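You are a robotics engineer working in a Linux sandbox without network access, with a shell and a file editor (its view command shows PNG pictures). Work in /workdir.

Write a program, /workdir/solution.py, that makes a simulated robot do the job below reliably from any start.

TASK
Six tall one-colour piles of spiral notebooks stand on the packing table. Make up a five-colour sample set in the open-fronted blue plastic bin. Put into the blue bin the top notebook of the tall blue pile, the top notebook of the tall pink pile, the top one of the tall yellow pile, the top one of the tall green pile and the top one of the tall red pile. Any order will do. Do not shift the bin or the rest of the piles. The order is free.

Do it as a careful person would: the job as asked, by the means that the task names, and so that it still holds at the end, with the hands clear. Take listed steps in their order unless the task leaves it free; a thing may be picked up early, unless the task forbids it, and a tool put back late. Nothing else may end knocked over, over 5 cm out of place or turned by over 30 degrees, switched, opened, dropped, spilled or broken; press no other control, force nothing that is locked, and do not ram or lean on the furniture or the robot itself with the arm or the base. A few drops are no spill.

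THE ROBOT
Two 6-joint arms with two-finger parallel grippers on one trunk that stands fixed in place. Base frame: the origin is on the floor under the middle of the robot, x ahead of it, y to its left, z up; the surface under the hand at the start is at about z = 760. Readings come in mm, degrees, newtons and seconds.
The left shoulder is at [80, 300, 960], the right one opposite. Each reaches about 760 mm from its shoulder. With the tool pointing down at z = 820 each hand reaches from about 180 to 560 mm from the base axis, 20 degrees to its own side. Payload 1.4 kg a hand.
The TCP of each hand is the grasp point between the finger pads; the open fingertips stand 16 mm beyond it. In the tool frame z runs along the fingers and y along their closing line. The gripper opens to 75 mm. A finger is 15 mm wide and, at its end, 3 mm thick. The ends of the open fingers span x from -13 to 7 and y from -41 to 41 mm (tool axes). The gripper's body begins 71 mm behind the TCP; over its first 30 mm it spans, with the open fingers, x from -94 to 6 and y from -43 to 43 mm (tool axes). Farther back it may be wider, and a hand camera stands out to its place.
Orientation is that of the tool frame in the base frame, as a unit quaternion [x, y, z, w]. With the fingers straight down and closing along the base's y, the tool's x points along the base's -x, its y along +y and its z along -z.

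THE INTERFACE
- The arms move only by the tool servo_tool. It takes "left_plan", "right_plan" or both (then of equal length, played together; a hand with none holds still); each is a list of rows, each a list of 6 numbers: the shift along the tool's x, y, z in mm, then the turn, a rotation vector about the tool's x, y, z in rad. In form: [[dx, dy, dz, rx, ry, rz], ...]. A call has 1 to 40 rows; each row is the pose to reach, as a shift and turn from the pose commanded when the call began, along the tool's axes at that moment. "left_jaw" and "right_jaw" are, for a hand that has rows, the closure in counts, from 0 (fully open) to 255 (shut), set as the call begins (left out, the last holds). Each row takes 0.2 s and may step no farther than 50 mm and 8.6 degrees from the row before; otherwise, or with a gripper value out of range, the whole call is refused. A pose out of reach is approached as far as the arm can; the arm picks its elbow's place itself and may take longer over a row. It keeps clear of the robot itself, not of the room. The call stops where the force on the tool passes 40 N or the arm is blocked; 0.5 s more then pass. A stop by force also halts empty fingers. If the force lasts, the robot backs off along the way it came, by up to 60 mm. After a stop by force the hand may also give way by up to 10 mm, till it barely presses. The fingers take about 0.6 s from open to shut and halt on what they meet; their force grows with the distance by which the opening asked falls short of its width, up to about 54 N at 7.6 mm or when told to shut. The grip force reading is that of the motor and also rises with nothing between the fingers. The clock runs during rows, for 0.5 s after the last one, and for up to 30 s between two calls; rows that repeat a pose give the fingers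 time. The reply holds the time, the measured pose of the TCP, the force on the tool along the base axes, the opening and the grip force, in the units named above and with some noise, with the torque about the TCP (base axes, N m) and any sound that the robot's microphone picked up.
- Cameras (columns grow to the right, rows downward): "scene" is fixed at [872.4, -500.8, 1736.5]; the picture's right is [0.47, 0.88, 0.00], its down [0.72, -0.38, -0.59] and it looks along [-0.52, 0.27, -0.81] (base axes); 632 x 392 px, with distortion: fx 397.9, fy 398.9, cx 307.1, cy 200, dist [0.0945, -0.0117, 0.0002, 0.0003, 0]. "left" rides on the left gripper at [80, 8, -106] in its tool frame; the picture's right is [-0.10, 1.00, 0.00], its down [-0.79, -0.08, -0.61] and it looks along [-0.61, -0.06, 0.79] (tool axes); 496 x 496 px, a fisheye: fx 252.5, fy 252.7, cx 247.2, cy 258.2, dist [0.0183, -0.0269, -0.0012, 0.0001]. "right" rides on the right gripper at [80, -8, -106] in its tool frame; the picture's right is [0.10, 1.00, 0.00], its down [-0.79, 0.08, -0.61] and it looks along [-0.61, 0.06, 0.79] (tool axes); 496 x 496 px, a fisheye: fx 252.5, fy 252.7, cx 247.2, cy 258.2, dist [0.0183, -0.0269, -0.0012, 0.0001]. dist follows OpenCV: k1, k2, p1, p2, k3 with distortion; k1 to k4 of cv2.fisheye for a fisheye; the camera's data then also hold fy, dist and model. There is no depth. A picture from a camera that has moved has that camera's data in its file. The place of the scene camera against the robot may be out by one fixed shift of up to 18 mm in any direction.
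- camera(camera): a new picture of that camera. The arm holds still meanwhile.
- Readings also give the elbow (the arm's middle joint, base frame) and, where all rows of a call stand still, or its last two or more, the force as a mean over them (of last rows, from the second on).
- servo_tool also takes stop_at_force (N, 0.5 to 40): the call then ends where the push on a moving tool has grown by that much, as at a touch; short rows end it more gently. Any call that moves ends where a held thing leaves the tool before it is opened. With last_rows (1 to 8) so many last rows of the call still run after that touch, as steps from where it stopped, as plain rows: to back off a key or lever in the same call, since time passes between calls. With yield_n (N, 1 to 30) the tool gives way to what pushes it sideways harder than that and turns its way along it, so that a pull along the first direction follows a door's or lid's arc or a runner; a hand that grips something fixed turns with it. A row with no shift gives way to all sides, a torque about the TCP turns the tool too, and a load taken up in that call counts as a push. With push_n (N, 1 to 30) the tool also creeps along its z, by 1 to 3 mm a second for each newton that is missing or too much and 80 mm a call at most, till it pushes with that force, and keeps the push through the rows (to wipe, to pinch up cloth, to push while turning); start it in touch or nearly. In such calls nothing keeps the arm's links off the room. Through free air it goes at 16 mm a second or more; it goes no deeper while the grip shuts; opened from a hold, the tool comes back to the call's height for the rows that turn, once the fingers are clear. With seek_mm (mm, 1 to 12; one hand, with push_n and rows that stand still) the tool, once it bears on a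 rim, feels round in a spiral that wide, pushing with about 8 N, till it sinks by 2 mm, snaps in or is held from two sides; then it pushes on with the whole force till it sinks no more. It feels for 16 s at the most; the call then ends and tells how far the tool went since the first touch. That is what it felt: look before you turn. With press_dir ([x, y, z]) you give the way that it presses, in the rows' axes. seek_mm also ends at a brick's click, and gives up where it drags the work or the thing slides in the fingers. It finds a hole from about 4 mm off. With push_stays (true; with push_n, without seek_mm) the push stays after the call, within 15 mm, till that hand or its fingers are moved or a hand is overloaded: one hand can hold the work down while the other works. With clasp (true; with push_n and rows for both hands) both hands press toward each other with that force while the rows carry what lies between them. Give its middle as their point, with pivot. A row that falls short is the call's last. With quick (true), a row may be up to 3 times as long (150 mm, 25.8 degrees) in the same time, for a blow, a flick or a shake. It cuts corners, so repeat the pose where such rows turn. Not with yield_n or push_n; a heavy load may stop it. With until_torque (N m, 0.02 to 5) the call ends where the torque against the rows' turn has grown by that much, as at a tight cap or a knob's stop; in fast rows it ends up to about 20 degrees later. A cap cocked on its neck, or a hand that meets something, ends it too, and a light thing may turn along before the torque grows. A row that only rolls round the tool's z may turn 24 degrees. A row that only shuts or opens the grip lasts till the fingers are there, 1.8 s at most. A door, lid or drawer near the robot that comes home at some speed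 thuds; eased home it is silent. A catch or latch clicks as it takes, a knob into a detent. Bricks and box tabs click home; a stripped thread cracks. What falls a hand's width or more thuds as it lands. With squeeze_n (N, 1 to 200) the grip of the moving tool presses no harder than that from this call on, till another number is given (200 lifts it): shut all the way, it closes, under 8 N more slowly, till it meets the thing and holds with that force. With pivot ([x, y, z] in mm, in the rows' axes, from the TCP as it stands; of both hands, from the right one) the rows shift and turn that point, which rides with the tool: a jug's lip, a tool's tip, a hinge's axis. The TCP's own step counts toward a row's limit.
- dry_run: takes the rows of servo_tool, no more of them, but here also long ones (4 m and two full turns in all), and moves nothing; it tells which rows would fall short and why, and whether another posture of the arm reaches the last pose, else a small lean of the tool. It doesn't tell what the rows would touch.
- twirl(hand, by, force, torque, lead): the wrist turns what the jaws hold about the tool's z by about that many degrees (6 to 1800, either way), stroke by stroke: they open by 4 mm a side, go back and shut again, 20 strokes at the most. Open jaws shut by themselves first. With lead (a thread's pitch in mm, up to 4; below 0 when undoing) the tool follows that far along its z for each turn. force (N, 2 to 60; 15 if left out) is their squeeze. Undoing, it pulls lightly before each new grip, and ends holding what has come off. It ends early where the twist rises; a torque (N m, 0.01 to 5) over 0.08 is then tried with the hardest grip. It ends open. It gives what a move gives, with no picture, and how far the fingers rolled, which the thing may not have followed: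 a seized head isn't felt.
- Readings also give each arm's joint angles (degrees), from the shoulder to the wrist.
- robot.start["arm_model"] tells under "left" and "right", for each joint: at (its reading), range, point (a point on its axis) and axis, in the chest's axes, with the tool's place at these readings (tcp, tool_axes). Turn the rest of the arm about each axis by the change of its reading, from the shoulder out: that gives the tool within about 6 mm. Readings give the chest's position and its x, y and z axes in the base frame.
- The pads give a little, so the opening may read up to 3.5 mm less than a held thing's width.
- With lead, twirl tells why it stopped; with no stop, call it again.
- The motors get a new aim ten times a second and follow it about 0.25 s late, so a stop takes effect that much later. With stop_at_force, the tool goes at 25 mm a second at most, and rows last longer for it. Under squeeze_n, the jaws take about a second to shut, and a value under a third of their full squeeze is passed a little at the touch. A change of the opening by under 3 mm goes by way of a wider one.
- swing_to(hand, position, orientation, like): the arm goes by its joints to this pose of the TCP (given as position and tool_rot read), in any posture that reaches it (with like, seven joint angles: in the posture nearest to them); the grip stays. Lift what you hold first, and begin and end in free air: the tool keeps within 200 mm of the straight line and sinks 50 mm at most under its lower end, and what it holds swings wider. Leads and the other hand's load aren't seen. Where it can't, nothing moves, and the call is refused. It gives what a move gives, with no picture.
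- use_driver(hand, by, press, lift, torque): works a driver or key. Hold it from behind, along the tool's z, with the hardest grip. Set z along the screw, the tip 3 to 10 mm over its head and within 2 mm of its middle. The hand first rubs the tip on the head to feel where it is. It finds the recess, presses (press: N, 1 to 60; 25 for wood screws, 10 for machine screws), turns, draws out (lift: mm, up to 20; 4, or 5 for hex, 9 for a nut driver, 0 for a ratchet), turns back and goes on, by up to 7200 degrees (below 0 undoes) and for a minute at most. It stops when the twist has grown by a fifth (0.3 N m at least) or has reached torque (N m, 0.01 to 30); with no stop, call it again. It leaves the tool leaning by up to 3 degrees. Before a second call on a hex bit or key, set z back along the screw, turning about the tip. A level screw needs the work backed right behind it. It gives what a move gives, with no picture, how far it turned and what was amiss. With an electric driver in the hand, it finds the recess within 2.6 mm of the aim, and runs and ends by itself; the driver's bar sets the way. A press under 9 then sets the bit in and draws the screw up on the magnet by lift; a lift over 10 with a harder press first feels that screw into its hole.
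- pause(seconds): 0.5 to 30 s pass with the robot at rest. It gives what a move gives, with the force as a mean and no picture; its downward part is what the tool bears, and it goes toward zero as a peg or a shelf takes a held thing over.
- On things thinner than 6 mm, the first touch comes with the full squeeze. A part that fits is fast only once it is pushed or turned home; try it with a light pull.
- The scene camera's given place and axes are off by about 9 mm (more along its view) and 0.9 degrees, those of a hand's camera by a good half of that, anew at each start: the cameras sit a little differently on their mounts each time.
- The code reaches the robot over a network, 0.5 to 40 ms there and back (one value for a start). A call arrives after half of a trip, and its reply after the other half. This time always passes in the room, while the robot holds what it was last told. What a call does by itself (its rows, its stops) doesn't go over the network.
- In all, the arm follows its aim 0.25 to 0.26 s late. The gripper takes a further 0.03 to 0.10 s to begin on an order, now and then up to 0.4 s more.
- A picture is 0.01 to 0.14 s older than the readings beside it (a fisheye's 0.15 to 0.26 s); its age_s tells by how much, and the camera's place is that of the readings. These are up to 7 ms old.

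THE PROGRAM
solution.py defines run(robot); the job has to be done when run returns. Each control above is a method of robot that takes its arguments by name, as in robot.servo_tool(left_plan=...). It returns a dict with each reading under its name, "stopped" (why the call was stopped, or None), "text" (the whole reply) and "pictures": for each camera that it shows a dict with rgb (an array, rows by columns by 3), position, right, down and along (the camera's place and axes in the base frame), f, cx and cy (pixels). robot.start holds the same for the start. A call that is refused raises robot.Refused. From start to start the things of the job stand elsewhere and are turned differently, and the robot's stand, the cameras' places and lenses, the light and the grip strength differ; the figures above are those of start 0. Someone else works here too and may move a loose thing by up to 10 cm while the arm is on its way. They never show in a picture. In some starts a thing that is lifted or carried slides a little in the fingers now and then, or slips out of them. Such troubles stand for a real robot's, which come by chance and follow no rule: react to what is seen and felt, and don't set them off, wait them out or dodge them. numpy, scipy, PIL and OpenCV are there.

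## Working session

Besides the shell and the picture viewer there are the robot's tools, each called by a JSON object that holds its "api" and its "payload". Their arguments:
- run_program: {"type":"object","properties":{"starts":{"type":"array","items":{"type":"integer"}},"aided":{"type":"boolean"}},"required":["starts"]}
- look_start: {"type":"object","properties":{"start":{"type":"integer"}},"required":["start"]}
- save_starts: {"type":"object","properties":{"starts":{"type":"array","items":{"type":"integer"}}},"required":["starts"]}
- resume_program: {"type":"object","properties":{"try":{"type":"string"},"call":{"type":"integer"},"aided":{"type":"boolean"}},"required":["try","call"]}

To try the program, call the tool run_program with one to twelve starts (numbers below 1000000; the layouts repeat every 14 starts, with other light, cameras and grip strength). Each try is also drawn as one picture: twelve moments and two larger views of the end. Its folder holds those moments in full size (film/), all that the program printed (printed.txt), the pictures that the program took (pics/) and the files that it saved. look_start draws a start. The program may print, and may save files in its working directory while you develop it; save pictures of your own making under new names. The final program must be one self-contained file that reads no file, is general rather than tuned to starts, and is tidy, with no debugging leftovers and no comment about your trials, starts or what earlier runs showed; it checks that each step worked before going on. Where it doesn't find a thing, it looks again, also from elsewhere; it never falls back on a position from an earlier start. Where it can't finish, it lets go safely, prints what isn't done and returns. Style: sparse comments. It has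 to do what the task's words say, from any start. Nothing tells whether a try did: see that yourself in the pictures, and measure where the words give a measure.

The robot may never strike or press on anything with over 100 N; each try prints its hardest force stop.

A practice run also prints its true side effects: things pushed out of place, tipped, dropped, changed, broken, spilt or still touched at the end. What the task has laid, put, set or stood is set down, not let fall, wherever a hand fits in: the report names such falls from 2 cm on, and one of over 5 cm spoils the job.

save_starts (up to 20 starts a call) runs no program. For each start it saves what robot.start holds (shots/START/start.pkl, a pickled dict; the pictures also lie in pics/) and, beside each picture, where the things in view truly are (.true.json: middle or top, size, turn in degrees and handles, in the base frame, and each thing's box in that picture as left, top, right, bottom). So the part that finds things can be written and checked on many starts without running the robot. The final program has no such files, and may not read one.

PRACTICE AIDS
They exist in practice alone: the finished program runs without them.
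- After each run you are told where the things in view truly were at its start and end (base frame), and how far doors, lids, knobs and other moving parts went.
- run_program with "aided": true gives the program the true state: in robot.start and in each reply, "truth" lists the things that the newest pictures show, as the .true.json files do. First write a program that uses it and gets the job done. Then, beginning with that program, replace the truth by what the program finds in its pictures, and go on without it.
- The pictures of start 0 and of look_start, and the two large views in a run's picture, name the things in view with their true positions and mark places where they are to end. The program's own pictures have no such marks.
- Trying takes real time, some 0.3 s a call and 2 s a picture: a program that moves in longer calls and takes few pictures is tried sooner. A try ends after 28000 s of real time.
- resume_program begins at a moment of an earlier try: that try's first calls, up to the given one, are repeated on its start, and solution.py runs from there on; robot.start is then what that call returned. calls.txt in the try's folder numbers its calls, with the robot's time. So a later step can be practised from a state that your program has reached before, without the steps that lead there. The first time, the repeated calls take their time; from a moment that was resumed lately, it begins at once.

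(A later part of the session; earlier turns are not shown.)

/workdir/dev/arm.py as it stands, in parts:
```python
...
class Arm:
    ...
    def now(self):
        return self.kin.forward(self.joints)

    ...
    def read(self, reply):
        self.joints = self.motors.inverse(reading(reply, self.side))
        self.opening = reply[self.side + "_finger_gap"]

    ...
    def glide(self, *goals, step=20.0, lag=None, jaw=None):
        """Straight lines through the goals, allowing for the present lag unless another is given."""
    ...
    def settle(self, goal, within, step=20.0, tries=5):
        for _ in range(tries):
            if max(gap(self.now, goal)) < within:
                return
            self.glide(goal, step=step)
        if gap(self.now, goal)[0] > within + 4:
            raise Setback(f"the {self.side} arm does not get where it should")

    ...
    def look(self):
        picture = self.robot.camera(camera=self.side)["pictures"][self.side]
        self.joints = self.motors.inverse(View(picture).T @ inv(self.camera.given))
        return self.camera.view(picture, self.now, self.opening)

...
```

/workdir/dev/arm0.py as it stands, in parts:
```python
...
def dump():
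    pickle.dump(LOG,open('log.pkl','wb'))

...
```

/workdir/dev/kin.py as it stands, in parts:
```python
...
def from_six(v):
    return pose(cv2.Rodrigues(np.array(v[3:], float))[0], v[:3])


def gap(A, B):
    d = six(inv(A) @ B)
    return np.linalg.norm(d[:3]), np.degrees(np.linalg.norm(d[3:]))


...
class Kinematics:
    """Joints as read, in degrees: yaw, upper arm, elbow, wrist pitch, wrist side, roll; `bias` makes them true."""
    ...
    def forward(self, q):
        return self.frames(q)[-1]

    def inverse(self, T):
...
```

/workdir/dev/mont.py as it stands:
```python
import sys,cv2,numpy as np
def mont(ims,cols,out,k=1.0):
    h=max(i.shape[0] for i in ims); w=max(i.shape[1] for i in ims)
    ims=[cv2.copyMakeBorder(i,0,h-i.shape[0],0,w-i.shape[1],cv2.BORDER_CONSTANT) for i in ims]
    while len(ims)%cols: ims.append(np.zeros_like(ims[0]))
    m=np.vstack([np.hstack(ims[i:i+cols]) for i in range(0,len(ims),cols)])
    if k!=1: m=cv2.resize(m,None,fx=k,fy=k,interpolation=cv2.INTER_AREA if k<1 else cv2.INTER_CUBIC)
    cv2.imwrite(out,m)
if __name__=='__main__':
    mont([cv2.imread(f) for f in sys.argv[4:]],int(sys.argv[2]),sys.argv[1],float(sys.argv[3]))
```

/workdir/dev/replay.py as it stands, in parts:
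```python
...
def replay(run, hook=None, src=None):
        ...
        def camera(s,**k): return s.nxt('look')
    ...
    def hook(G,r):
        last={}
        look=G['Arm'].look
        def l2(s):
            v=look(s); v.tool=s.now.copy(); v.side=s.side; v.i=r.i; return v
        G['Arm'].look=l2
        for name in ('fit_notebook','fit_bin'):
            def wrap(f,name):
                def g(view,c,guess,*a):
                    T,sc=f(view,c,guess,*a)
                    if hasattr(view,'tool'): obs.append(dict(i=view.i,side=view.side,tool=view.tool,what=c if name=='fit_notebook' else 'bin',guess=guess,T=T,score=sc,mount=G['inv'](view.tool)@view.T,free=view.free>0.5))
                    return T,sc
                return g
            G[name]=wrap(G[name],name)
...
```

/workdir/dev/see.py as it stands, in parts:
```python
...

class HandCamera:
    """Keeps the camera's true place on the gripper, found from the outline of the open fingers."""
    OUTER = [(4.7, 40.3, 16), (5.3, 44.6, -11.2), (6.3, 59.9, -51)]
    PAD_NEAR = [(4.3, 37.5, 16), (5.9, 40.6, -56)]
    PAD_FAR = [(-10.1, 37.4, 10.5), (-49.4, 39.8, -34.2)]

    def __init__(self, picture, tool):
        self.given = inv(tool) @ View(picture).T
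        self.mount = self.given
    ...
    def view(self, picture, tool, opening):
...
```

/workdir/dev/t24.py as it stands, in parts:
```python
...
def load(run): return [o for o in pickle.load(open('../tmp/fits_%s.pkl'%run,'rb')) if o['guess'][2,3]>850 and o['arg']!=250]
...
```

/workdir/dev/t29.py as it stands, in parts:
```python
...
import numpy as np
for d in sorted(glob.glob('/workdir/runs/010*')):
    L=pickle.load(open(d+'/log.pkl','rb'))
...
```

```bash
cd /workdir/dev; cat > t30.py <<'E'
import pickle,glob,sys,re,cv2
import numpy as np
from mont import mont
ims=[]
for run,k in (('010_start9',1),('010_start9',2),('010_start12',3),('010_start6',1)):
    L=pickle.load(open('/workdir/runs/%s/log.pkl'%run,'rb'))
    idx=[i for i,(kind,r) in enumerate(L) if kind=='move' and any(a.endswith('_jaw') and b==255 for a,b in r['order'].items())]
    i=idx[k]; looks=[x[1] for x in L[:i] if x[0]=='look'][-2:]
    side=L[i][1]['side']; p=np.array(L[i][1][side+'_position'])
    for lk in looks:
        im=lk['pictures'][side]['rgb'][100:400,100:400,::-1]; ims.append(np.ascontiguousarray(im))
        print(run,k,[(u['name'],u['centre']) for u in lk['truth'] if np.linalg.norm(np.array(u['centre'])-p)<95 and u['centre'][2]>885])
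    print([l for l in open('/workdir/runs/%s/notes.txt'%run) if l.startswith('above')][k])
mont(ims,4,'../tmp/a.png',1.3)
E
python3 t30.py
```

```text
010_start9 1 [('spiral notebook', [720.0, -22.0, 906.0]), ('notebook cover', [720.0, -17.0, 910.0]), ('notebook cover', [744.0, -14.0, 900.0])]
010_start9 1 [('spiral notebook', [728.0, -24.0, 906.0]), ('notebook cover', [728.0, -19.0, 910.0]), ('notebook cover', [744.0, -14.0, 900.0])]
above pink right (1, 25, 0) 0.76 [-18.6   0.3   0.6   0.3  -0.6  -1.2]

010_start9 2 [('spiral notebook', [715.0, 92.0, 896.0]), ('notebook cover', [715.0, 96.0, 900.0]), ('notebook cover', [734.0, 99.0, 891.0]), ('spiral notebook', [734.0, 104.0, 888.0])]
010_start9 2 [('spiral notebook', [720.0, 89.0, 896.0]), ('notebook cover', [720.0, 94.0, 900.0]), ('notebook cover', [734.0, 99.0, 891.0]), ('spiral notebook', [734.0, 104.0, 888.0])]
above yellow right (1, 15, 0) 0.69 [ 5.7 14.5 -7.6  2.3 -0.  -0.7]

010_start12 3 [('spiral notebook', [714.0, 162.0, 916.0]), ('notebook cover', [714.0, 167.0, 919.0]), ('notebook cover', [735.0, 167.0, 909.0]), ('spiral notebook', [735.0, 162.0, 905.0]), ('notebook cover', [732.0, 173.0, 900.0]), ('spiral notebook', [732.0, 178.0, 896.0]), ('stiff spiral notebook', [735.0, 161.0, 887.0])]
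010_start12 3 [('spiral notebook', [722.0, 162.0, 916.0]), ('notebook cover', [722.0, 167.0, 919.0]), ('notebook cover', [744.0, 167.0, 909.0]), ('spiral notebook', [744.0, 162.0, 905.0]), ('notebook cover', [741.0, 174.0, 900.0]), ('stiff spiral notebook', [740.0, 161.0, 887.0]), ('spiral notebook', [741.0, 178.0, 896.0])]
above green left (-1, 25, 0) 0.85 [18.1 20.1 -3.  -3.5  0.3  0.2]

010_start6 1 [('spiral notebook', [720.0, 28.0, 906.0]), ('notebook cover', [720.0, 33.0, 910.0]), ('notebook cover', [741.0, 42.0, 891.0]), ('notebook cover', [744.0, 36.0, 900.0]), ('spiral notebook', [744.0, 31.0, 896.0])]
010_start6 1 [('spiral notebook', [726.0, 27.0, 906.0]), ('notebook cover', [726.0, 32.0, 910.0]), ('notebook cover', [744.0, 36.0, 900.0]), ('notebook cover', [741.0, 42.0, 891.0]), ('spiral notebook', [744.0, 31.0, 896.0])]
above pink right (1, 25, 0) 0.64 [-3.7  0.5 -4.6 -0.7 -0.7  1.2]
```

View /workdir/tmp/a.png

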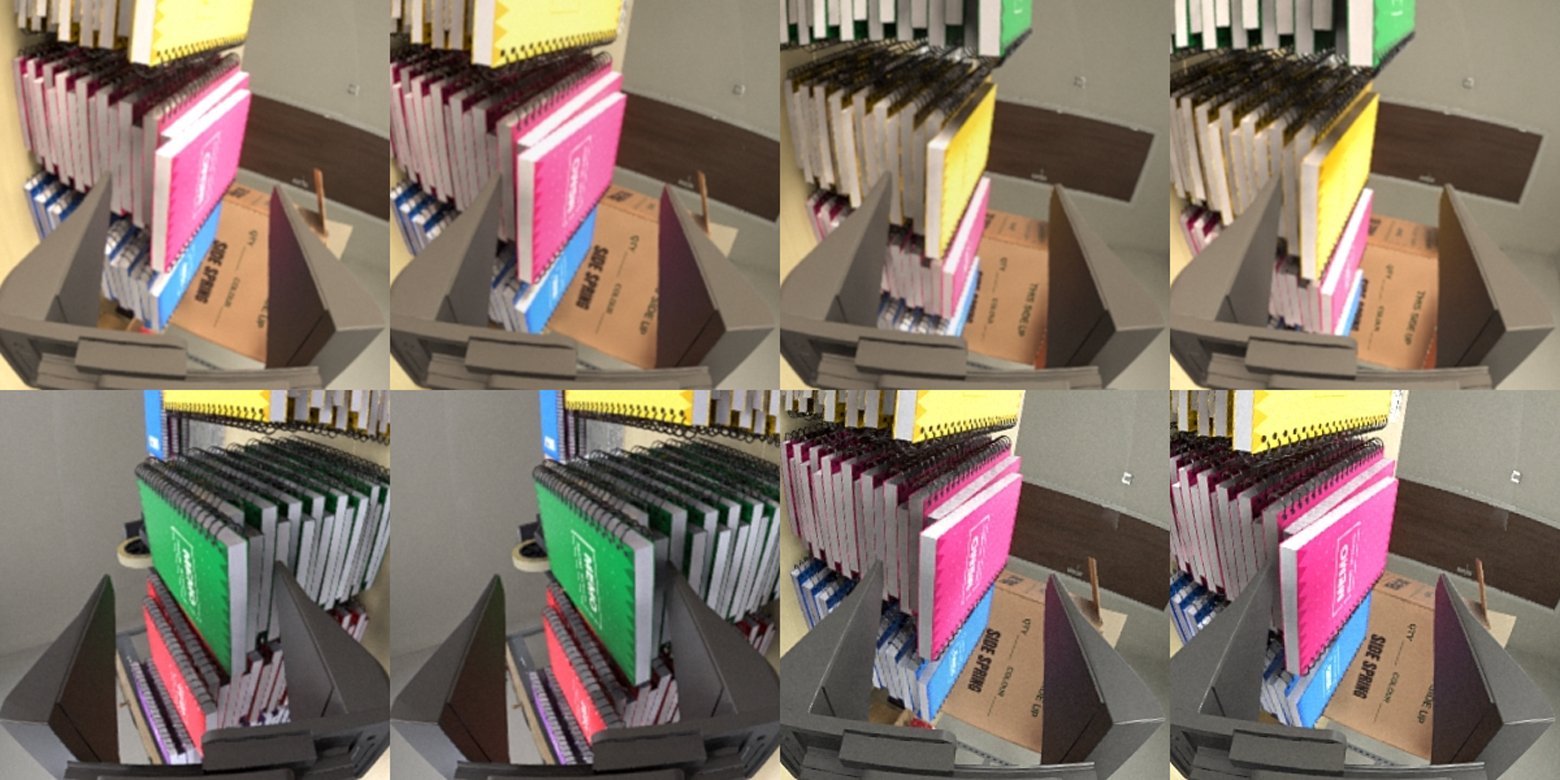

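```bash
cd /workdir/dev; cat > t31.py <<'E'
import sys
from replay import replay
import numpy as np
for run in sys.argv[1:]:
    print('==',run)
    def hook(G,r):
        A=G['Arm']; settle=A.settle; glide=A.glide; state={}
        pp=G['pick_poses']
        def pp2(book,grasp): state['book']=book; state['grasp']=grasp; return pp(book,grasp)
        G['pick_poses']=pp2
        def s2(s,goal,within,step=20.0,tries=5):
            state['on']=step==8; state['line']=[]
            settle(s,goal,within,step,tries)
            if state['on']: print('   ',' '.join(state['line']))
            state['on']=False
        def g2(s,*goals,**k):
            l0=s.lag; q0=s.joints
            glide(s,*goals,**k)
            if state.get('on'):
                d=(s.now[:3,3]-goals[-1][:3,3])@state['book'][:3,:3]
                state['line'].append(str(np.round(d).astype(int)))
                if V: print('       dq',s.joints-q0,'lag',l0,'->',s.lag)
        A.settle=s2; A.glide=g2
        ap=G['Job'].approach
        def a2(s,c):
            x=ap(s,c); print(c,x[0].side,tuple(x[1])); return x
        G['Job'].approach=a2
    V=len(sys.argv)==2
    replay(run,hook)
E
python3 t31.py 010_start9 2>&1 | head -90
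```

```text
== 010_start9
blue right (1, 25, 0)
       dq [-0.1  2.7 -5.3  2.9  0.3 -0. ] lag [ 0.2  0.4  0.6 -0.4  0.5  0. ] -> [ 0.   0.8 -0.7  0.8  0.3 -0.3]
       dq [-0.1  0.5 -1.4  1.2 -0.  -0.2] lag [ 0.   0.8 -0.7  0.8  0.3 -0.3] -> [-0.   0.6 -0.6  0.7  0.1 -0.5]
    [-3  0 -1] [0 0 0]
       dq [-0.8  3.4 -6.8  3.5 -0.3 -0.6] lag [ 0.   0.8 -0.8  0.7  0.1 -0.5] -> [-0.1  0.7 -0.4  0.2 -0.1 -0.3]
    [0 1 1]
    
       dq [-0.  -1.1 -4.   7.1 -0.1 -0. ] lag [-0.1  0.9 -0.7  0.2 -0.1 -0.3] -> [-0.1 -1.  -0.5 -0.2 -0.2 -0.3]
       dq [-0.1 -2.  -0.  -0.1 -0.1  0. ] lag [-0.1 -1.  -0.5 -0.2 -0.2 -0.3] -> [-0.1 -1.  -0.2 -0.6 -0.2 -0.2]
    [  0   0 -21] [0 0 0]
pink right (1, 25, 0)
       dq [-0.7  4.2 -7.4  2.8 -0.8 -1.3] lag [ 0.1  1.  -0.2 -0.4  0.  -0. ] -> [-0.2  0.7 -0.6  0.7 -0.3 -0.4]
       dq [-0.3 -0.  -0.4  1.2 -0.5 -0.7] lag [-0.2  0.7 -0.6  0.7 -0.3 -0.4] -> [-0.2  0.4 -0.5  0.6 -0.2  0. ]
       dq [ 0.   0.  -0.2  0.2  0.   0. ] lag [-0.2  0.4 -0.5  0.6 -0.2  0. ] -> [-0.1  0.1 -0.3  0.4 -0.   0.4]
       dq [ 0.1  0.  -0.  -0.1  0.2  0.4] lag [-0.1  0.1 -0.3  0.4 -0.   0.4] -> [-0.1 -0.3 -0.1  0.2 -0.1  0.4]
       dq [ 0.  -0.1  0.1  0.1 -0.1  0.4] lag [-0.1 -0.3 -0.1  0.2 -0.1  0.4] -> [-0.1 -0.5  0.  -0.1 -0.1 -0. ]
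    [-1  2 -2] [ 0  0 -4] [ 0  0 -3] [ 0  0 -3] [ 0  0 -2]
       dq [-1.3  2.5 -6.5  2.2 -0.9 -0.9] lag [-0.1 -0.3 -0.3 -0.1  0.  -0.1] -> [-0.2  0.7 -0.6  0.1 -0.3 -0.3]
       dq [-0.2  0.9 -0.6  0.4 -0.4 -0.4] lag [-0.2  0.7 -0.6  0.1 -0.3 -0.3] -> [-0.2  0.8 -0.3 -0.1 -0.3 -0.1]
       dq [ 0.  0.  0. -0.  0.  0.] lag [-0.2  0.8 -0.3 -0.1 -0.3 -0.1] -> [-0.1  0.8  0.  -0.3 -0.2  0. ]
       dq [ 0.   0.   0.  -0.1  0.   0. ] lag [-0.1  0.8  0.  -0.3 -0.2  0. ] -> [-0.1  0.9  0.3 -0.4 -0.2  0.2]
    [ 0  0 10] [1 0 2] [1 0 2] [1 0 2]
       dq [-0.1  2.7 -3.4  1.4  0.5  0.8] lag [-0.1  1.1 -0.2 -0.2 -0.1  0.3] -> [-0.1  0.8 -1.   0.9  0.6  0.2]
       dq [-0.   0.1 -1.   1.3  0.5 -0.1] lag [-0.1  0.8 -1.   0.9  0.6  0.2] -> [-0.1  0.5 -0.8  0.7  0.7  0.3]
       dq [-0.  -0.1 -0.2  0.4  0.1  0.2] lag [-0.1  0.5 -0.8  0.7  0.7  0.3] -> [-0.1  0.2 -0.4  0.1  0.7  0.2]
    [-1  2 -6] [ 0  1 -3] [ 0  0 -2]
       dq [ 0.  -1.1 -4.5  6.6  0.1 -0. ] lag [-0.1  0.2 -0.4  0.1  0.7  0.2] -> [-0.1 -1.3 -0.2 -0.1  0.5  0.1]
       dq [-0.  -1.4 -0.2  0.3  0.  -0.1] lag [-0.1 -1.3 -0.2 -0.1  0.5  0.1] -> [-0.1 -1.4  0.2 -0.5  0.3  0. ]
    [  0   0 -16] [0 0 1]
yellow right (1, 15, 0)
       dq [-0.4  3.2 -6.2  2.  -0.3 -0.1] lag [ 0.   0.5 -0.2 -0.5 -0.2 -0.3] -> [-0.4  0.8 -0.6  0.6 -0.6 -0.7]
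       dq [-0.6  0.5 -0.4  1.  -0.7 -0.9] lag [-0.4  0.8 -0.6  0.6 -0.6 -0.7] -> [-0.2  0.5 -0.6  0.7 -0.3 -0.2]
       dq [ 0.  -0.  -0.1  0.3 -0.  -0. ] lag [-0.2  0.5 -0.6  0.7 -0.3 -0.2] -> [-0.   0.3 -0.4  0.5  0.1  0.2]
       dq [ 0.1 -0.  -0.   0.   0.2  0.5] lag [-0.   0.3 -0.4  0.5  0.1  0.2] -> [ 0.   0.2 -0.3  0.2  0.2  0.3]
       dq [ 0.1 -0.  -0.1  0.2  0.1  0.3] lag [ 0.   0.2 -0.3  0.2  0.2  0.3] -> [ 0.  -0.   0.  -0.3  0.2  0. ]
    [-2  3  5] [ 1 -1 -3] [ 1 -1 -3] [ 0  0 -2] [ 0  1 -1]
       dq [-1.4  3.9 -9.1  3.5 -1.  -0.6] lag [ 0.   0.2 -0.4 -0.1  0.2  0. ] -> [-0.2  0.7  0.  -0.2 -0.2 -0.4]
       dq [-0.2  0.5  0.2 -0.2 -0.5 -0.5] lag [-0.2  0.7  0.  -0.2 -0.2 -0.4] -> [-0.1  0.7  0.2 -0.2 -0.1 -0.2]
       dq [ 0.   0.1  0.   0.1  0.  -0. ] lag [-0.1  0.7  0.2 -0.2 -0.1 -0.2] -> [-0.1  0.6  0.4 -0.3 -0.  -0.1]
    [0 2 9] [1 0 2] [0 0 0]
       dq [-0.5  2.3 -3.8  1.8  0.4  0.1] lag [-0.1  0.8  0.2 -0.3 -0.  -0.3] -> [-0.2  0.7 -0.1 -0.1  0.2 -0.2]
       dq [-0.1  0.1 -0.  -0.2  0.1 -0.1] lag [-0.2  0.7 -0.1 -0.1  0.2 -0.2] -> [-0.2  0.5 -0.3  0.3  0.4 -0. ]
       dq [-0.1 -0.1  0.   0.  -0.1 -0. ] lag [-0.2  0.5 -0.3  0.3  0.4 -0. ] -> [-0.1  0.4 -0.6  0.6  0.6  0.2]
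    [-1  1 -3] [ 0  0 -3] [ 0  0 -2]
       dq [ 0.1 -0.1 -1.   2.8  0.8  0.4] lag [-0.1  0.4 -0.6  0.6  0.6  0.2] -> [-0.1 -1.7  0.5 -0.   0.1 -0. ]
       dq [-0.  -2.   0.2  0.4 -0.2 -0.2] lag [-0.1 -1.7  0.5 -0.   0.1 -0. ] -> [-0.1 -1.8  1.3 -1.1 -0.2  0. ]
    [  1  -2 -20] [ 1 -1  1]
green left (-1, 25, 0)
       dq [ 0.1  4.1 -6.3  0.8  1.6  0.4] lag [-0.1  0.5  0.2 -0.8  0.7 -0.2] -> [-0.   0.6 -0.2 -0.   0.3 -0.1]
       dq [ 0.   0.2 -0.1  0.2 -0.1 -0. ] lag [-0.   0.6 -0.2 -0.   0.3 -0.1] -> [-0.1  0.6 -0.4  0.5  0.   0.1]
    [ 0 -1  2] [ 0 -1  0]
       dq [ 0.2  2.9 -5.1  2.4 -0.   0. ] lag [-0.   0.5  0.1  0.1  0.2  0. ] -> [ 0.   0.7 -0.3  0.1 -0.1  0.3]
       dq [-0.   0.2 -0.2 -0.1 -0.1  0.4] lag [ 0.   0.7 -0.3  0.1 -0.1  0.3] -> [ 0.1  0.7 -0.5  0.2 -0.3  0.1]
    [-2 -1 -1] [-1 -1 -1]
       dq [ 0.  -0.   0.4 -0.3 -0.1 -0.1] lag [ 0.   0.6  0.1 -0.4 -0.2  0. ] -> [ 0.1  0.7 -0.4 -0.1 -0.7 -0.2]
       dq [-0.1  0.3 -0.5  0.  -1.  -0.4] lag [ 0.1  0.7 -0.4 -0.1 -0.7 -0.2] -> [ 0.2  0.6 -0.4  0.2 -0.3 -0.1]
    [-2 -2 -1] [ 0  0 -1]
       dq [ 0.1 -2.3 -3.7  8.   0.1  0. ] lag [ 0.2  0.6 -0.4  0.2 -0.3 -0.1] -> [ 0.2 -1.1 -0.2 -0.4  0.1  0. ]
       dq [ 0.1 -1.5 -0.1 -0.2  0.2  0.2] lag [ 0.2 -1.1 -0.2 -0.4  0.1  0. ] -> [ 0.2 -1.2  0.2 -0.7  0.3 -0. ]
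    [  0   1 -17] [1 1 1]
red left (-1, 25, 0)
       dq [-1.4  2.7 -4.9  1.9 -1.4  0.4] lag [-0.   0.3  0.3 -0.4  0.2  0.2] -> [ 0.   0.6 -0.5  0.4 -0.   0.3]
       dq [ 0.1  0.5 -1.3  1.1  0.1  0. ] lag [ 0.   0.6 -0.5  0.4 -0.   0.3] -> [-0.   0.5 -0.1  0.1 -0.3  0.3]
    [-2 -1  0] [1 0 1]
       dq [ 0.1  3.6 -5.3  1.9  0.2  0. ] lag [ 0.1  0.4  0.3 -0.2 -0.   0.3] -> [-0.2  0.4 -0.1  0.1 -0.6  0.2]
       dq [-0.3  0.1 -0.3  0.1 -1.   0.1] lag [-0.2  0.4 -0.1  0.1 -0.6  0.2] -> [-0.1  0.3 -0.2  0.2 -0.1 -0. ]
    [-2  1 -2] [ 0  1 -1]
    
       dq [-0.  -2.2 -3.3  7.6  0.3  0. ] lag [-0.1  0.2  0.2  0.1  0.1 -0. ] -> [ 0.  -1.1 -0.4  0.   0.6 -0.2]
       dq [ 0.1 -1.2 -0.7  0.3  0.7 -0.1] lag [ 0.  -1.1 -0.4  0.   0.6 -0.2] -> [ 0.1 -1.2 -0.3 -0.4  0.4 -0.2]
    [ -2  -1 -19] [ 0 -1 -1]
```

```bash
cd /workdir/dev; cat > t32.py <<'E'
import pickle,glob,sys
exec(open('kin.py').read())
np.set_printoptions(precision=2,suppress=True,linewidth=200)
import matplotlib; matplotlib.use('Agg'); import matplotlib.pyplot as plt
D=[]
for n,d in enumerate(sorted(glob.glob('/workdir/runs/010*')+glob.glob('/workdir/runs/009*'))):
    L=pickle.load(open(d+'/log.pkl','rb')); prev={}
    for kind,r in L:
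        if kind!='move' or 'aim' not in r: continue
        s=r['side']; K=Kinematics(s)
        if s in prev and not r['stopped']:
            p=prev[s]; rows=r['order'][s+'_plan']
            q=[K.inverse(K.forward(p['aim'])@from_six(np.array(x))) for x in rows]
            last=np.array([p['aim']]+q); st=np.diff(last,axis=0)
            nz=np.abs(st).max(1)>1e-3
            if nz.any():
                D.append(dict(n=n,s=s,dq=r['joints']-p['joints'],end=st[nz][-1],l0=p['aim']-p['joints'],l1=r['aim']-r['joints'],q=r['joints'],reach=np.linalg.norm(K.forward(r['joints'])[:2,3]-K.foot[:2]),gap=r[s+'_finger_gap'],rows=len(rows)))
        prev[s]=r
pickle.dump(D,open('../tmp/lags.pkl','wb'))
fig,ax=plt.subplots(2,3,figsize=(16,9))
for j in range(6):
    a=ax.flat[j]; E=[e for e in D if abs(e['dq'][j])>0.4 and e['dq'][j]*e['end'][j]>0]
    a.scatter([np.clip(e['end'][j],-3,3) for e in E],[e['l1'][j] for e in E],c=[e['reach'] for e in E],s=8,cmap='jet'); a.set_title('joint %d'%j); a.grid(); a.set_ylim(-2.5,2.5)
plt.tight_layout(); plt.savefig('../tmp/a.png',dpi=80)
E
python3 t32.py
```

```text
Traceback (most recent call last):
  File "/workdir/dev/t32.py", line 4, in <module>
    import matplotlib; matplotlib.use('Agg'); import matplotlib.pyplot as plt
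    ^^^^^^^^^^^^^^^^^
ModuleNotFoundError: No module named 'matplotlib'
```

View /workdir/tmp/a.png

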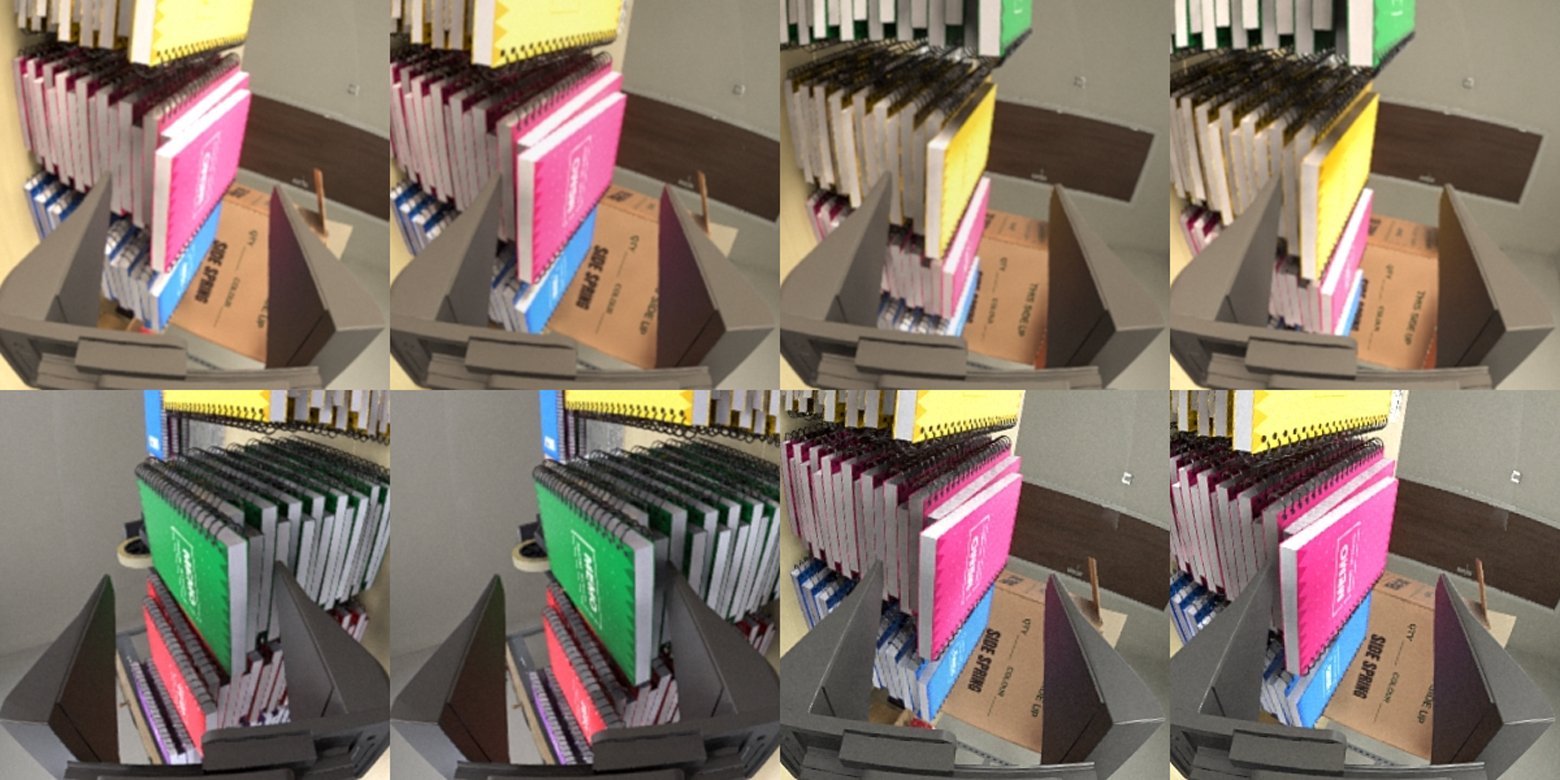

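```bash
cd /workdir/dev; sed -i '/matplotlib/d;/^fig,ax/,$d' t32.py; cat >> t32.py <<'E'
for j in range(6):
    for sg in (1,-1):
        E=[e for e in D if sg*e['dq'][j]>0.4 and sg*e['end'][j]>0]
        line='joint %d dir %+d n=%3d  '%(j,sg,len(E))
        for lo,hi in ((0,0.3),(0.3,1),(1,2),(2,20)):
            x=[e['l1'][j] for e in E if lo<=abs(e['end'][j])<hi]
            line+=' v%.1f: %5.2f±%.2f'%(lo,np.mean(x),np.std(x)) if len(x)>3 else ' '*17
        line+=' | '
        for lo,hi in ((0,350),(350,450),(450,550),(550,900)):
            x=[e['l1'][j] for e in E if lo<=e['reach']<hi]
            line+=' r%d: %5.2f±%.2f'%(lo,np.mean(x),np.std(x)) if len(x)>3 else ' '*17
        print(line)
for j in (0,1,2):
  for sg in (1,-1):
    print(j,sg,np.array([np.median([e['l1'][j] for e in D if sg*e['dq'][j]>0.4 and sg*e['end'][j]>0 and e['n']==n and e['s']==s] or [np.nan]) for n in range(10) for s in ('left','right')]))
E
python3 t32.py 2>/dev/null
```

```text
joint 0 dir +1 n=230   v0.0:  0.19±0.13 v0.3:  0.24±0.13 v1.0:  0.16±0.15 v2.0:  0.11±0.16 |  r0:  0.22±0.16 r350:  0.24±0.15 r450:  0.18±0.12 r550:  0.19±0.12
joint 0 dir -1 n=227   v0.0: -0.19±0.13 v0.3: -0.22±0.12 v1.0: -0.25±0.13 v2.0: -0.13±0.08 |  r0: -0.24±0.16 r350: -0.20±0.13 r450: -0.23±0.12 r550: -0.19±0.11
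joint 1 dir +1 n=343   v0.0:  0.43±0.43 v0.3:  0.51±0.53 v1.0:  0.58±0.39 v2.0:  0.67±0.33 |  r0:  0.36±0.18 r350:  0.34±0.34 r450:  0.50±0.61 r550:  0.68±0.35
joint 1 dir -1 n=229   v0.0: -0.74±0.50 v0.3: -1.09±0.59 v1.0: -1.14±0.63 v2.0: -1.04±0.42 |  r0: -0.55±0.27 r350: -0.80±0.62 r450: -1.19±0.72 r550: -1.15±0.40
joint 2 dir +1 n=381   v0.0:  0.14±0.78 v0.3:  0.21±0.66 v1.0:  0.17±0.57 v2.0:  0.09±0.64 |  r0:  0.34±0.70 r350:  0.34±0.42 r450: -0.17±0.86 r550:  0.27±0.41
joint 2 dir -1 n=323   v0.0: -0.50±0.73 v0.3: -0.67±0.51 v1.0: -0.62±0.37 v2.0: -0.79±1.01 |  r0: -0.45±0.46 r350: -0.63±0.88 r450: -1.09±0.94 r550: -0.50±0.43
joint 3 dir +1 n=314   v0.0:  0.11±0.91 v0.3:  0.12±0.65 v1.0:  0.35±0.62 v2.0:  0.51±0.96 |  r0:  0.42±0.77 r350:  0.22±0.93 r450:  0.54±0.89 r550:  0.13±0.61
joint 3 dir -1 n=386   v0.0: -0.06±0.70 v0.3: -0.41±0.64 v1.0: -0.49±0.63 v2.0: -0.51±0.67 |  r0: -0.42±0.30 r350: -0.50±0.59 r450: -0.13±0.80 r550: -0.58±0.62
joint 4 dir +1 n=235   v0.0:  0.31±0.34 v0.3:  0.34±0.24 v1.0:  0.50±0.26 v2.0:  0.29±0.39 |  r0:  0.14±0.24 r350:  0.32±0.27 r450:  0.44±0.41 r550:  0.33±0.23
joint 4 dir -1 n=238   v0.0: -0.27±0.43 v0.3: -0.37±0.27 v1.0: -0.48±0.35 v2.0: -0.53±0.45 |  r0: -0.56±0.48 r350: -0.29±0.44 r450: -0.45±0.39 r550: -0.30±0.23
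joint 5 dir +1 n=231   v0.0:  0.23±0.19 v0.3:  0.32±0.18 v1.0:  0.19±0.31 v2.0:  0.35±0.29 |  r0:  0.33±0.24 r350:  0.27±0.21 r450:  0.22±0.20 r550:  0.30±0.20
joint 5 dir -1 n=224   v0.0: -0.23±0.21 v0.3: -0.30±0.20 v1.0: -0.30±0.18 v2.0: -0.27±0.25 |  r0: -0.28±0.22 r350: -0.24±0.19 r450: -0.26±0.22 r550: -0.29±0.20
0 1 [ 0.35  0.07  0.29   nan  0.19  0.09  0.17  0.19 -0.19  0.3   0.38  0.23  0.21   nan  0.31  0.13  0.15  0.14  0.22  0.23]
0 -1 [  nan -0.28 -0.18 -0.29   nan  0.08 -0.23 -0.21   nan -0.14   nan -0.2  -0.3  -0.22 -0.24 -0.19 -0.22 -0.21 -0.08 -0.18]
1 1 [  nan -0.49  0.7    nan   nan  0.26  0.77  0.66   nan  0.56   nan  0.71  0.59   nan  0.63  0.87  0.58  0.69  0.35  0.68]
1 -1 [-0.27 -1.62 -1.14 -0.92 -0.3  -0.51 -1.01 -1.1  -0.59 -0.65 -0.68 -0.74 -0.97 -0.75 -0.93 -0.91 -0.91 -0.91 -1.01 -1.02]
2 1 [ 0.06 -1.09  0.58  0.82  0.11  0.41  0.35  0.36  0.35  0.49  0.56  0.09  0.29  0.44  0.45  0.31  0.4   0.24  0.63  0.47]
2 -1 [  nan -1.51 -0.04   nan   nan -0.22 -0.49 -0.58   nan -0.5    nan -0.63 -0.39   nan -0.61 -0.53 -0.39 -0.83 -0.18 -0.47]
```

```bash
cd /workdir/dev; cat > t33.py <<'E'
import pickle
exec(open('kin.py').read())
np.set_printoptions(precision=2,suppress=True,linewidth=200)
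D=[e for e in pickle.load(open('../tmp/lags.pkl','rb')) if e['n']>=2]
def ev(Ff,show=False):
    C={}; A=[];B=[];M=[]; P=[]
    for e in D:
        k=e['n'],e['s']; F=Ff(e); c=C.get(k,e['l0'])
        mv=(np.abs(e['dq'])>0.3)&(e['dq']*e['end']>0)
        pred=np.where(mv,c+F*np.sign(e['end']),e['l1']); old=np.where(mv,e['l0'],e['l1'])
        if np.abs(e['dq']).max()<12:
            A.append(np.where(mv,e['l1']-e['l0'],np.nan)); B.append(np.where(mv,e['l1']-pred,np.nan))
            K=Kinematics(e['s']); T=K.forward(e['q'])
            P.append([gap(T,K.forward(e['q']+x-e['l1']))[0] for x in (old,pred)])
        c=np.clip(c,e['l1']-F,e['l1']+F)
        C[k]=np.where(mv,e['l1']-F*np.sign(e['end']),c)
    P=np.array(P)
    if show: print('old',np.nanstd(A,0),'new',np.nanstd(B,0),'tcp pct',np.percentile(P,[50,90,99],axis=0).T)
    return np.sqrt(np.mean(P[:,1]**2))
f=lambda x:(lambda e:np.r_[x[0],x[1]+x[6]*(e['reach']-500)/100,x[2:6]])
x=np.array([0.15,0.7,0.3,0.3,0.3,0.2,0.15]); print(ev(f(x),1))
for it in range(2):
  for j in range(7):
    r={v:ev(f(np.where(np.arange(7)==j,v,x))) for v in x[j]+np.array([-0.2,-0.1,-0.05,0,0.05,0.1,0.2])}
    x[j]=min(r,key=r.get)
print(x,ev(f(x),1))
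E
python3 t33.py
```

```text
old [0.23 0.63 0.55 0.54 0.49 0.3 ] new [0.13 0.3  0.44 0.47 0.47 0.24] tcp pct [[ 1.95  7.9  21.64]
 [ 1.67  4.68  8.73]]
2.9796163861910645
old [0.23 0.63 0.55 0.54 0.49 0.3 ] new [0.12 0.3  0.43 0.47 0.46 0.41] tcp pct [[ 1.95  7.9  21.64]
 [ 1.56  4.39  8.61]]
[0.2  0.75 0.35 0.25 0.15 0.5  0.1 ] 2.9240224907252186
```

```bash
cd /workdir/dev; python3 t31.py 010_start12 010_start6 2>&1 | head -60; cat > t34.py <<'E'
import pickle,glob,sys,re
import numpy as np
for d in sorted(sum([glob.glob('/workdir/runs/%s*'%p) for p in sys.argv[1:]],[])):
    L=pickle.load(open(d+'/log.pkl','rb')); line=d[-8:]
    for i,(kind,r) in enumerate(L):
        if kind=='move' and any(a.endswith('_jaw') and b==255 for a,b in r['order'].items()):
            a,u=[x[1] for x in L[:i] if x[0]=='look'][-2:]; b=[x[1] for x in L[i:] if x[0]=='look'][0]
            p=np.array(r[r['side']+'_position'])
            def cov(x): return np.array([t['centre'] for t in x['truth'] if t['name'] in('notebook cover',) and t['tilt']<5]).reshape(-1,3)
            A=cov(a); A=A[np.linalg.norm((A-p)[:,:2],axis=1)<100]; top=A[A[:,2].argmax()]; A=A[(np.linalg.norm((A-top)[:,:2],axis=1)<45)&(A[:,2]<top[2]-4)]
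            def mx(B): return max([np.linalg.norm(B-x,axis=1).min() for x in A if len(B) and ((np.abs(B[:,2]-x[2])<2)&(np.linalg.norm(B-x,axis=1)<30)).any()],default=-1)
            line+='  | top %2.0f rest %2.0f %2.0f'%(np.linalg.norm(cov(u)-top,axis=1).min(),mx(cov(u)),mx(cov(b)))
    print(line)
E
python3 t34.py 009 010
```

```text
== 010_start12
blue right (1, 25, 0)
    [-2 -1 -1] [ 0 -1 -1]
    [ 0 -1  1]
    [ 3 -1 -3] [-1 -1 -8] [-1 -1 -7] [0 0 1]
    [-1  0 -3] [ 0  0 -1]
pink right (1, 25, 0)
    [-2  1 -1] [ 0 -1 -1]
    [ 0 -3  2] [ 0 -1 -1]
    
    [  0  -1 -21] [ 0 -1 -3]
yellow right (1, 20, 0)
    [-1 -1 -2] [ 0  0 -1]
    [-2  0  1]
    [ 1 -1  0]
    [ -1  -1 -22] [ 0  0 -1]
green left (-1, 25, 0)
    [-2  0  1] [1 0 0]
    [-2  1  1] [0 0 1]
    [0 2 1]
    [  0   1 -24] [0 1 0]
red left (-1, 25, 0)
    [0 1 3] [0 0 0]
    [-1  1 -1]
    
    [ -2   0 -20] [0 0 0]
== 010_start6
blue right (1, 25, 0)
    [0 3 2] [0 1 0]
    [ 0  0 -1]
    
    [ -1   1 -26] [-2  1  1]
pink right (1, 25, 0)
    [-2  2 -6] [-1  0 -5] [ 0  0 -3] [ 1  0 -1]
    [-2  2  7] [0 0 2]
    [ 0  2 -2] [ 0  1 -3] [ 0  0 -3] [ 0  0 -3] [ 0 -1 -3]
    [  0  -1 -16] [0 0 2]
yellow left (1, 25, 0)
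    [-2  2 -6] [ 0  1 -1]
    [ 1 -1  4] [1 0 1]
    
    [ -1   1 -22] [ 0  1 -1]
green left (1, 25, -10)
    [3 2 4] [1 1 1]
    [-1  0 -1]
    
    [ -1  -1 -19] [ 1 -1  1]
red left (1, 25, -10)
    [-3  1 -3] [0 0 0]
    [3 0 4] [1 0 0]
    
    [ -1   0 -21] [-1  0 -1]Traceback (most recent call last):
  File "/workdir/dev/t34.py", line 10, in <module>
    A=cov(a); A=A[np.linalg.norm((A-p)[:,:2],axis=1)<100]; top=A[A[:,2].argmax()]; A=A[(np.linalg.norm((A-top)[:,:2],axis=1)<45)&(A[:,2]<top[2]-4)]
  File "/workdir/dev/t34.py", line 9, in cov
    def cov(x): return np.array([t['centre'] for t in x['truth'] if t['name'] in('notebook cover',) and t['tilt']<5]).reshape(-1,3)
                                                                                                        ~^^^^^^^^
KeyError: 'tilt'
```

```bash
cd /workdir/dev; sed -i "s/t\['tilt'\]<5/t.get('tilt',0)<5/" t34.py; python3 t34.py 009 010; python3 - <<'E'
import pickle
L=pickle.load(open('/workdir/runs/010_start12/log.pkl','rb'))
r=[x[1] for x in L if x[0]=='look'][3]
print([t for t in r['truth'] if 'notebook' in t['name']][:3])
E
grep -n -A6 'above green' ../runs/010_start12/notes.txt
```

```text
9_start0  | top  0 rest  0  1  | top  1 rest  0  1  | top  0 rest  0  2  | top  0 rest  0  1  | top  0 rest  0  1
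9_start7  | top  0 rest  0  0  | top  1 rest  0  1  | top  0 rest  0  1
_start10
_start12  | top  0 rest  0  0  | top  0 rest  0  0  | top  0 rest  0  1  | top  8 rest  9 16  | top  0 rest  0  1
_start13  | top  0 rest  0  1
0_start2  | top  0 rest  0  1  | top  0 rest  0  1  | top  0 rest  0  1  | top  0 rest  1  1  | top  0 rest  0  2
0_start5  | top  0 rest  0  2  | top  0 rest  0  1  | top  0 rest  0  1  | top  0 rest  0  1  | top  0 rest  0  1
0_start6  | top  0 rest  0  0  | top  6 rest  0  1  | top  0 rest  0  1  | top  0 rest  0  1  | top  0 rest  0  1
0_start8  | top  0 rest  0  0  | top  1 rest  0  1  | top  0 rest  0  1  | top  0 rest  0  1  | top  0 rest  0  1
0_start9  | top  0 rest  0  0  | top  8 rest  0  2  | top  5 rest  0  1  | top  3 rest  3  8  | top  0 rest  0  1
[{'name': 'spiral notebook', 'centre': [715.0, -175.0, 906.0], 'size': [82.0, 125.0, 12.0], 'yaw': 90.0, 'tilt': 1, 'foot_top_z': [899.0, 913.0]}, {'name': 'spiral notebook', 'centre': [720.0, -72.0, 906.0], 'size': [82.0, 125.0, 12.0], 'yaw': 90.0, 'tilt': 1, 'foot_top_z': [899.0, 913.0]}, {'name': 'spiral notebook', 'centre': [715.0, 42.0, 896.0], 'size': [82.0, 125.0, 12.0], 'yaw': 90.0, 'tilt': 2, 'foot_top_z': [889.0, 903.0]}]
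72:above green left (-1, 25, 0) 0.85 [18.1 20.1 -3.  -3.5  0.3  0.2]
73-   bias [-0.7  0.2  0.1 -0.5 -0.4  0.5] [14.5 10.6 -2.8 -2.7  0.3 -0.9] [723.3 161.7 909.2]
74-before 0.82 [ 8.4  1.9 -1.6 -0.2 -0.7 -0.1] [ 0.5  0.5  0.1 -0.   0.1 -0.1]
75-edge 0.75 [-1.8  1.   0.6  0.3 -0.3  0.5] [ 1.2 -0.8  2.1  0.  -0.1 -0.3]
76-under 0.72 [ 6.9 -0.6  0.3 -0.  -0.2  1.1] [ 0.8 -2.1  0.3  0.   0.4 -0.1]
77-gap 8.10
78-  true away [686.0, 166.0, 1006.0] 23 [974.0, 1039.0] [-15.5  -5.1  55.5]
```

```bash
cd /workdir/dev; grep 'true away' ../runs/010_start12/notes.txt; cat > t35.py <<'E'
import sys
from replay import replay
import numpy as np, cv2
run,colour=sys.argv[1:3]; ims=[]
def hook(G,r):
    exec(open('/workdir/dev/util.py').read(),G)
    f=G['fit_notebook']; look=G['Arm'].look
    def l2(s): v=look(s); v.arm=s; return v
    G['Arm'].look=l2
    def g(view,c,guess,spread):
        T,sc=f(view,c,guess,spread)
        if c==colour and spread[0]==10:
            k=3; im=G['big'](view,k); G['draw'](im,view,T,G['BOOK_E'],(0,0,255),k)
            H=G['HandCamera']; L=np.array([H.OUTER[:2],H.OUTER[1:],H.PAD_NEAR,H.PAD_FAR])
            G['draw'](im,view,view.arm.now,np.r_[L,L*[1,-1,1]],(0,255,255),k)
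            ims.append(im[120*k:370*k,130*k:380*k].copy()); print(sc,G['offset'](view.arm.camera.given,view.arm.camera.mount), 'tips in book',G['apply'](G['inv'](T)@view.arm.now,[[0,37.5,16],[0,-37.5,16]]).round(1).tolist())
        return T,sc
    G['fit_notebook']=g
replay(run,hook)
cv2.imwrite('../tmp/a.png',np.hstack(ims[-2:]))
E
python3 t35.py 010_start12 green
```

```text
  true away [673.0, -172.0, 999.0] 23 [968.0, 1030.0] [-22.5  -7.   63. ]
  true away [676.0, -67.0, 996.0] 24 [964.0, 1029.0] [-22.2  -7.4  65.2]
  true away [667.0, 36.0, 976.0] 20 [948.0, 1004.0] [-24.3  -6.4  64.8]
  true away [686.0, 166.0, 1006.0] 23 [974.0, 1039.0] [-15.5  -5.1  55.5]
  true away [679.0, 273.0, 1018.0] 24 [987.0, 1050.0] [-21.3  -4.4  57.4]
  true away [364.0, -188.0, 793.0] 19 [763.0, 823.0] [ 447.3  328.9 -120.6]
0.8240977142663723 [-1.1 -3.1 -4.2 -0.1  0.3  0. ] tips in book [[-95.2, -18.5, -20.3], [-62.6, -18.5, 47.2]]
0.7460392558183926 [-1.1 -2.9 -4.6 -0.1  0.3  0.1] tips in book [[-64.6, -17.9, -23.0], [-32.6, -17.4, 44.9]]
0.7202268789114062 [-1.1 -2.9 -4.6 -0.1  0.3  0.1] tips in book [[-54.5, -15.3, -21.0], [-22.7, -15.9, 46.9]]
```

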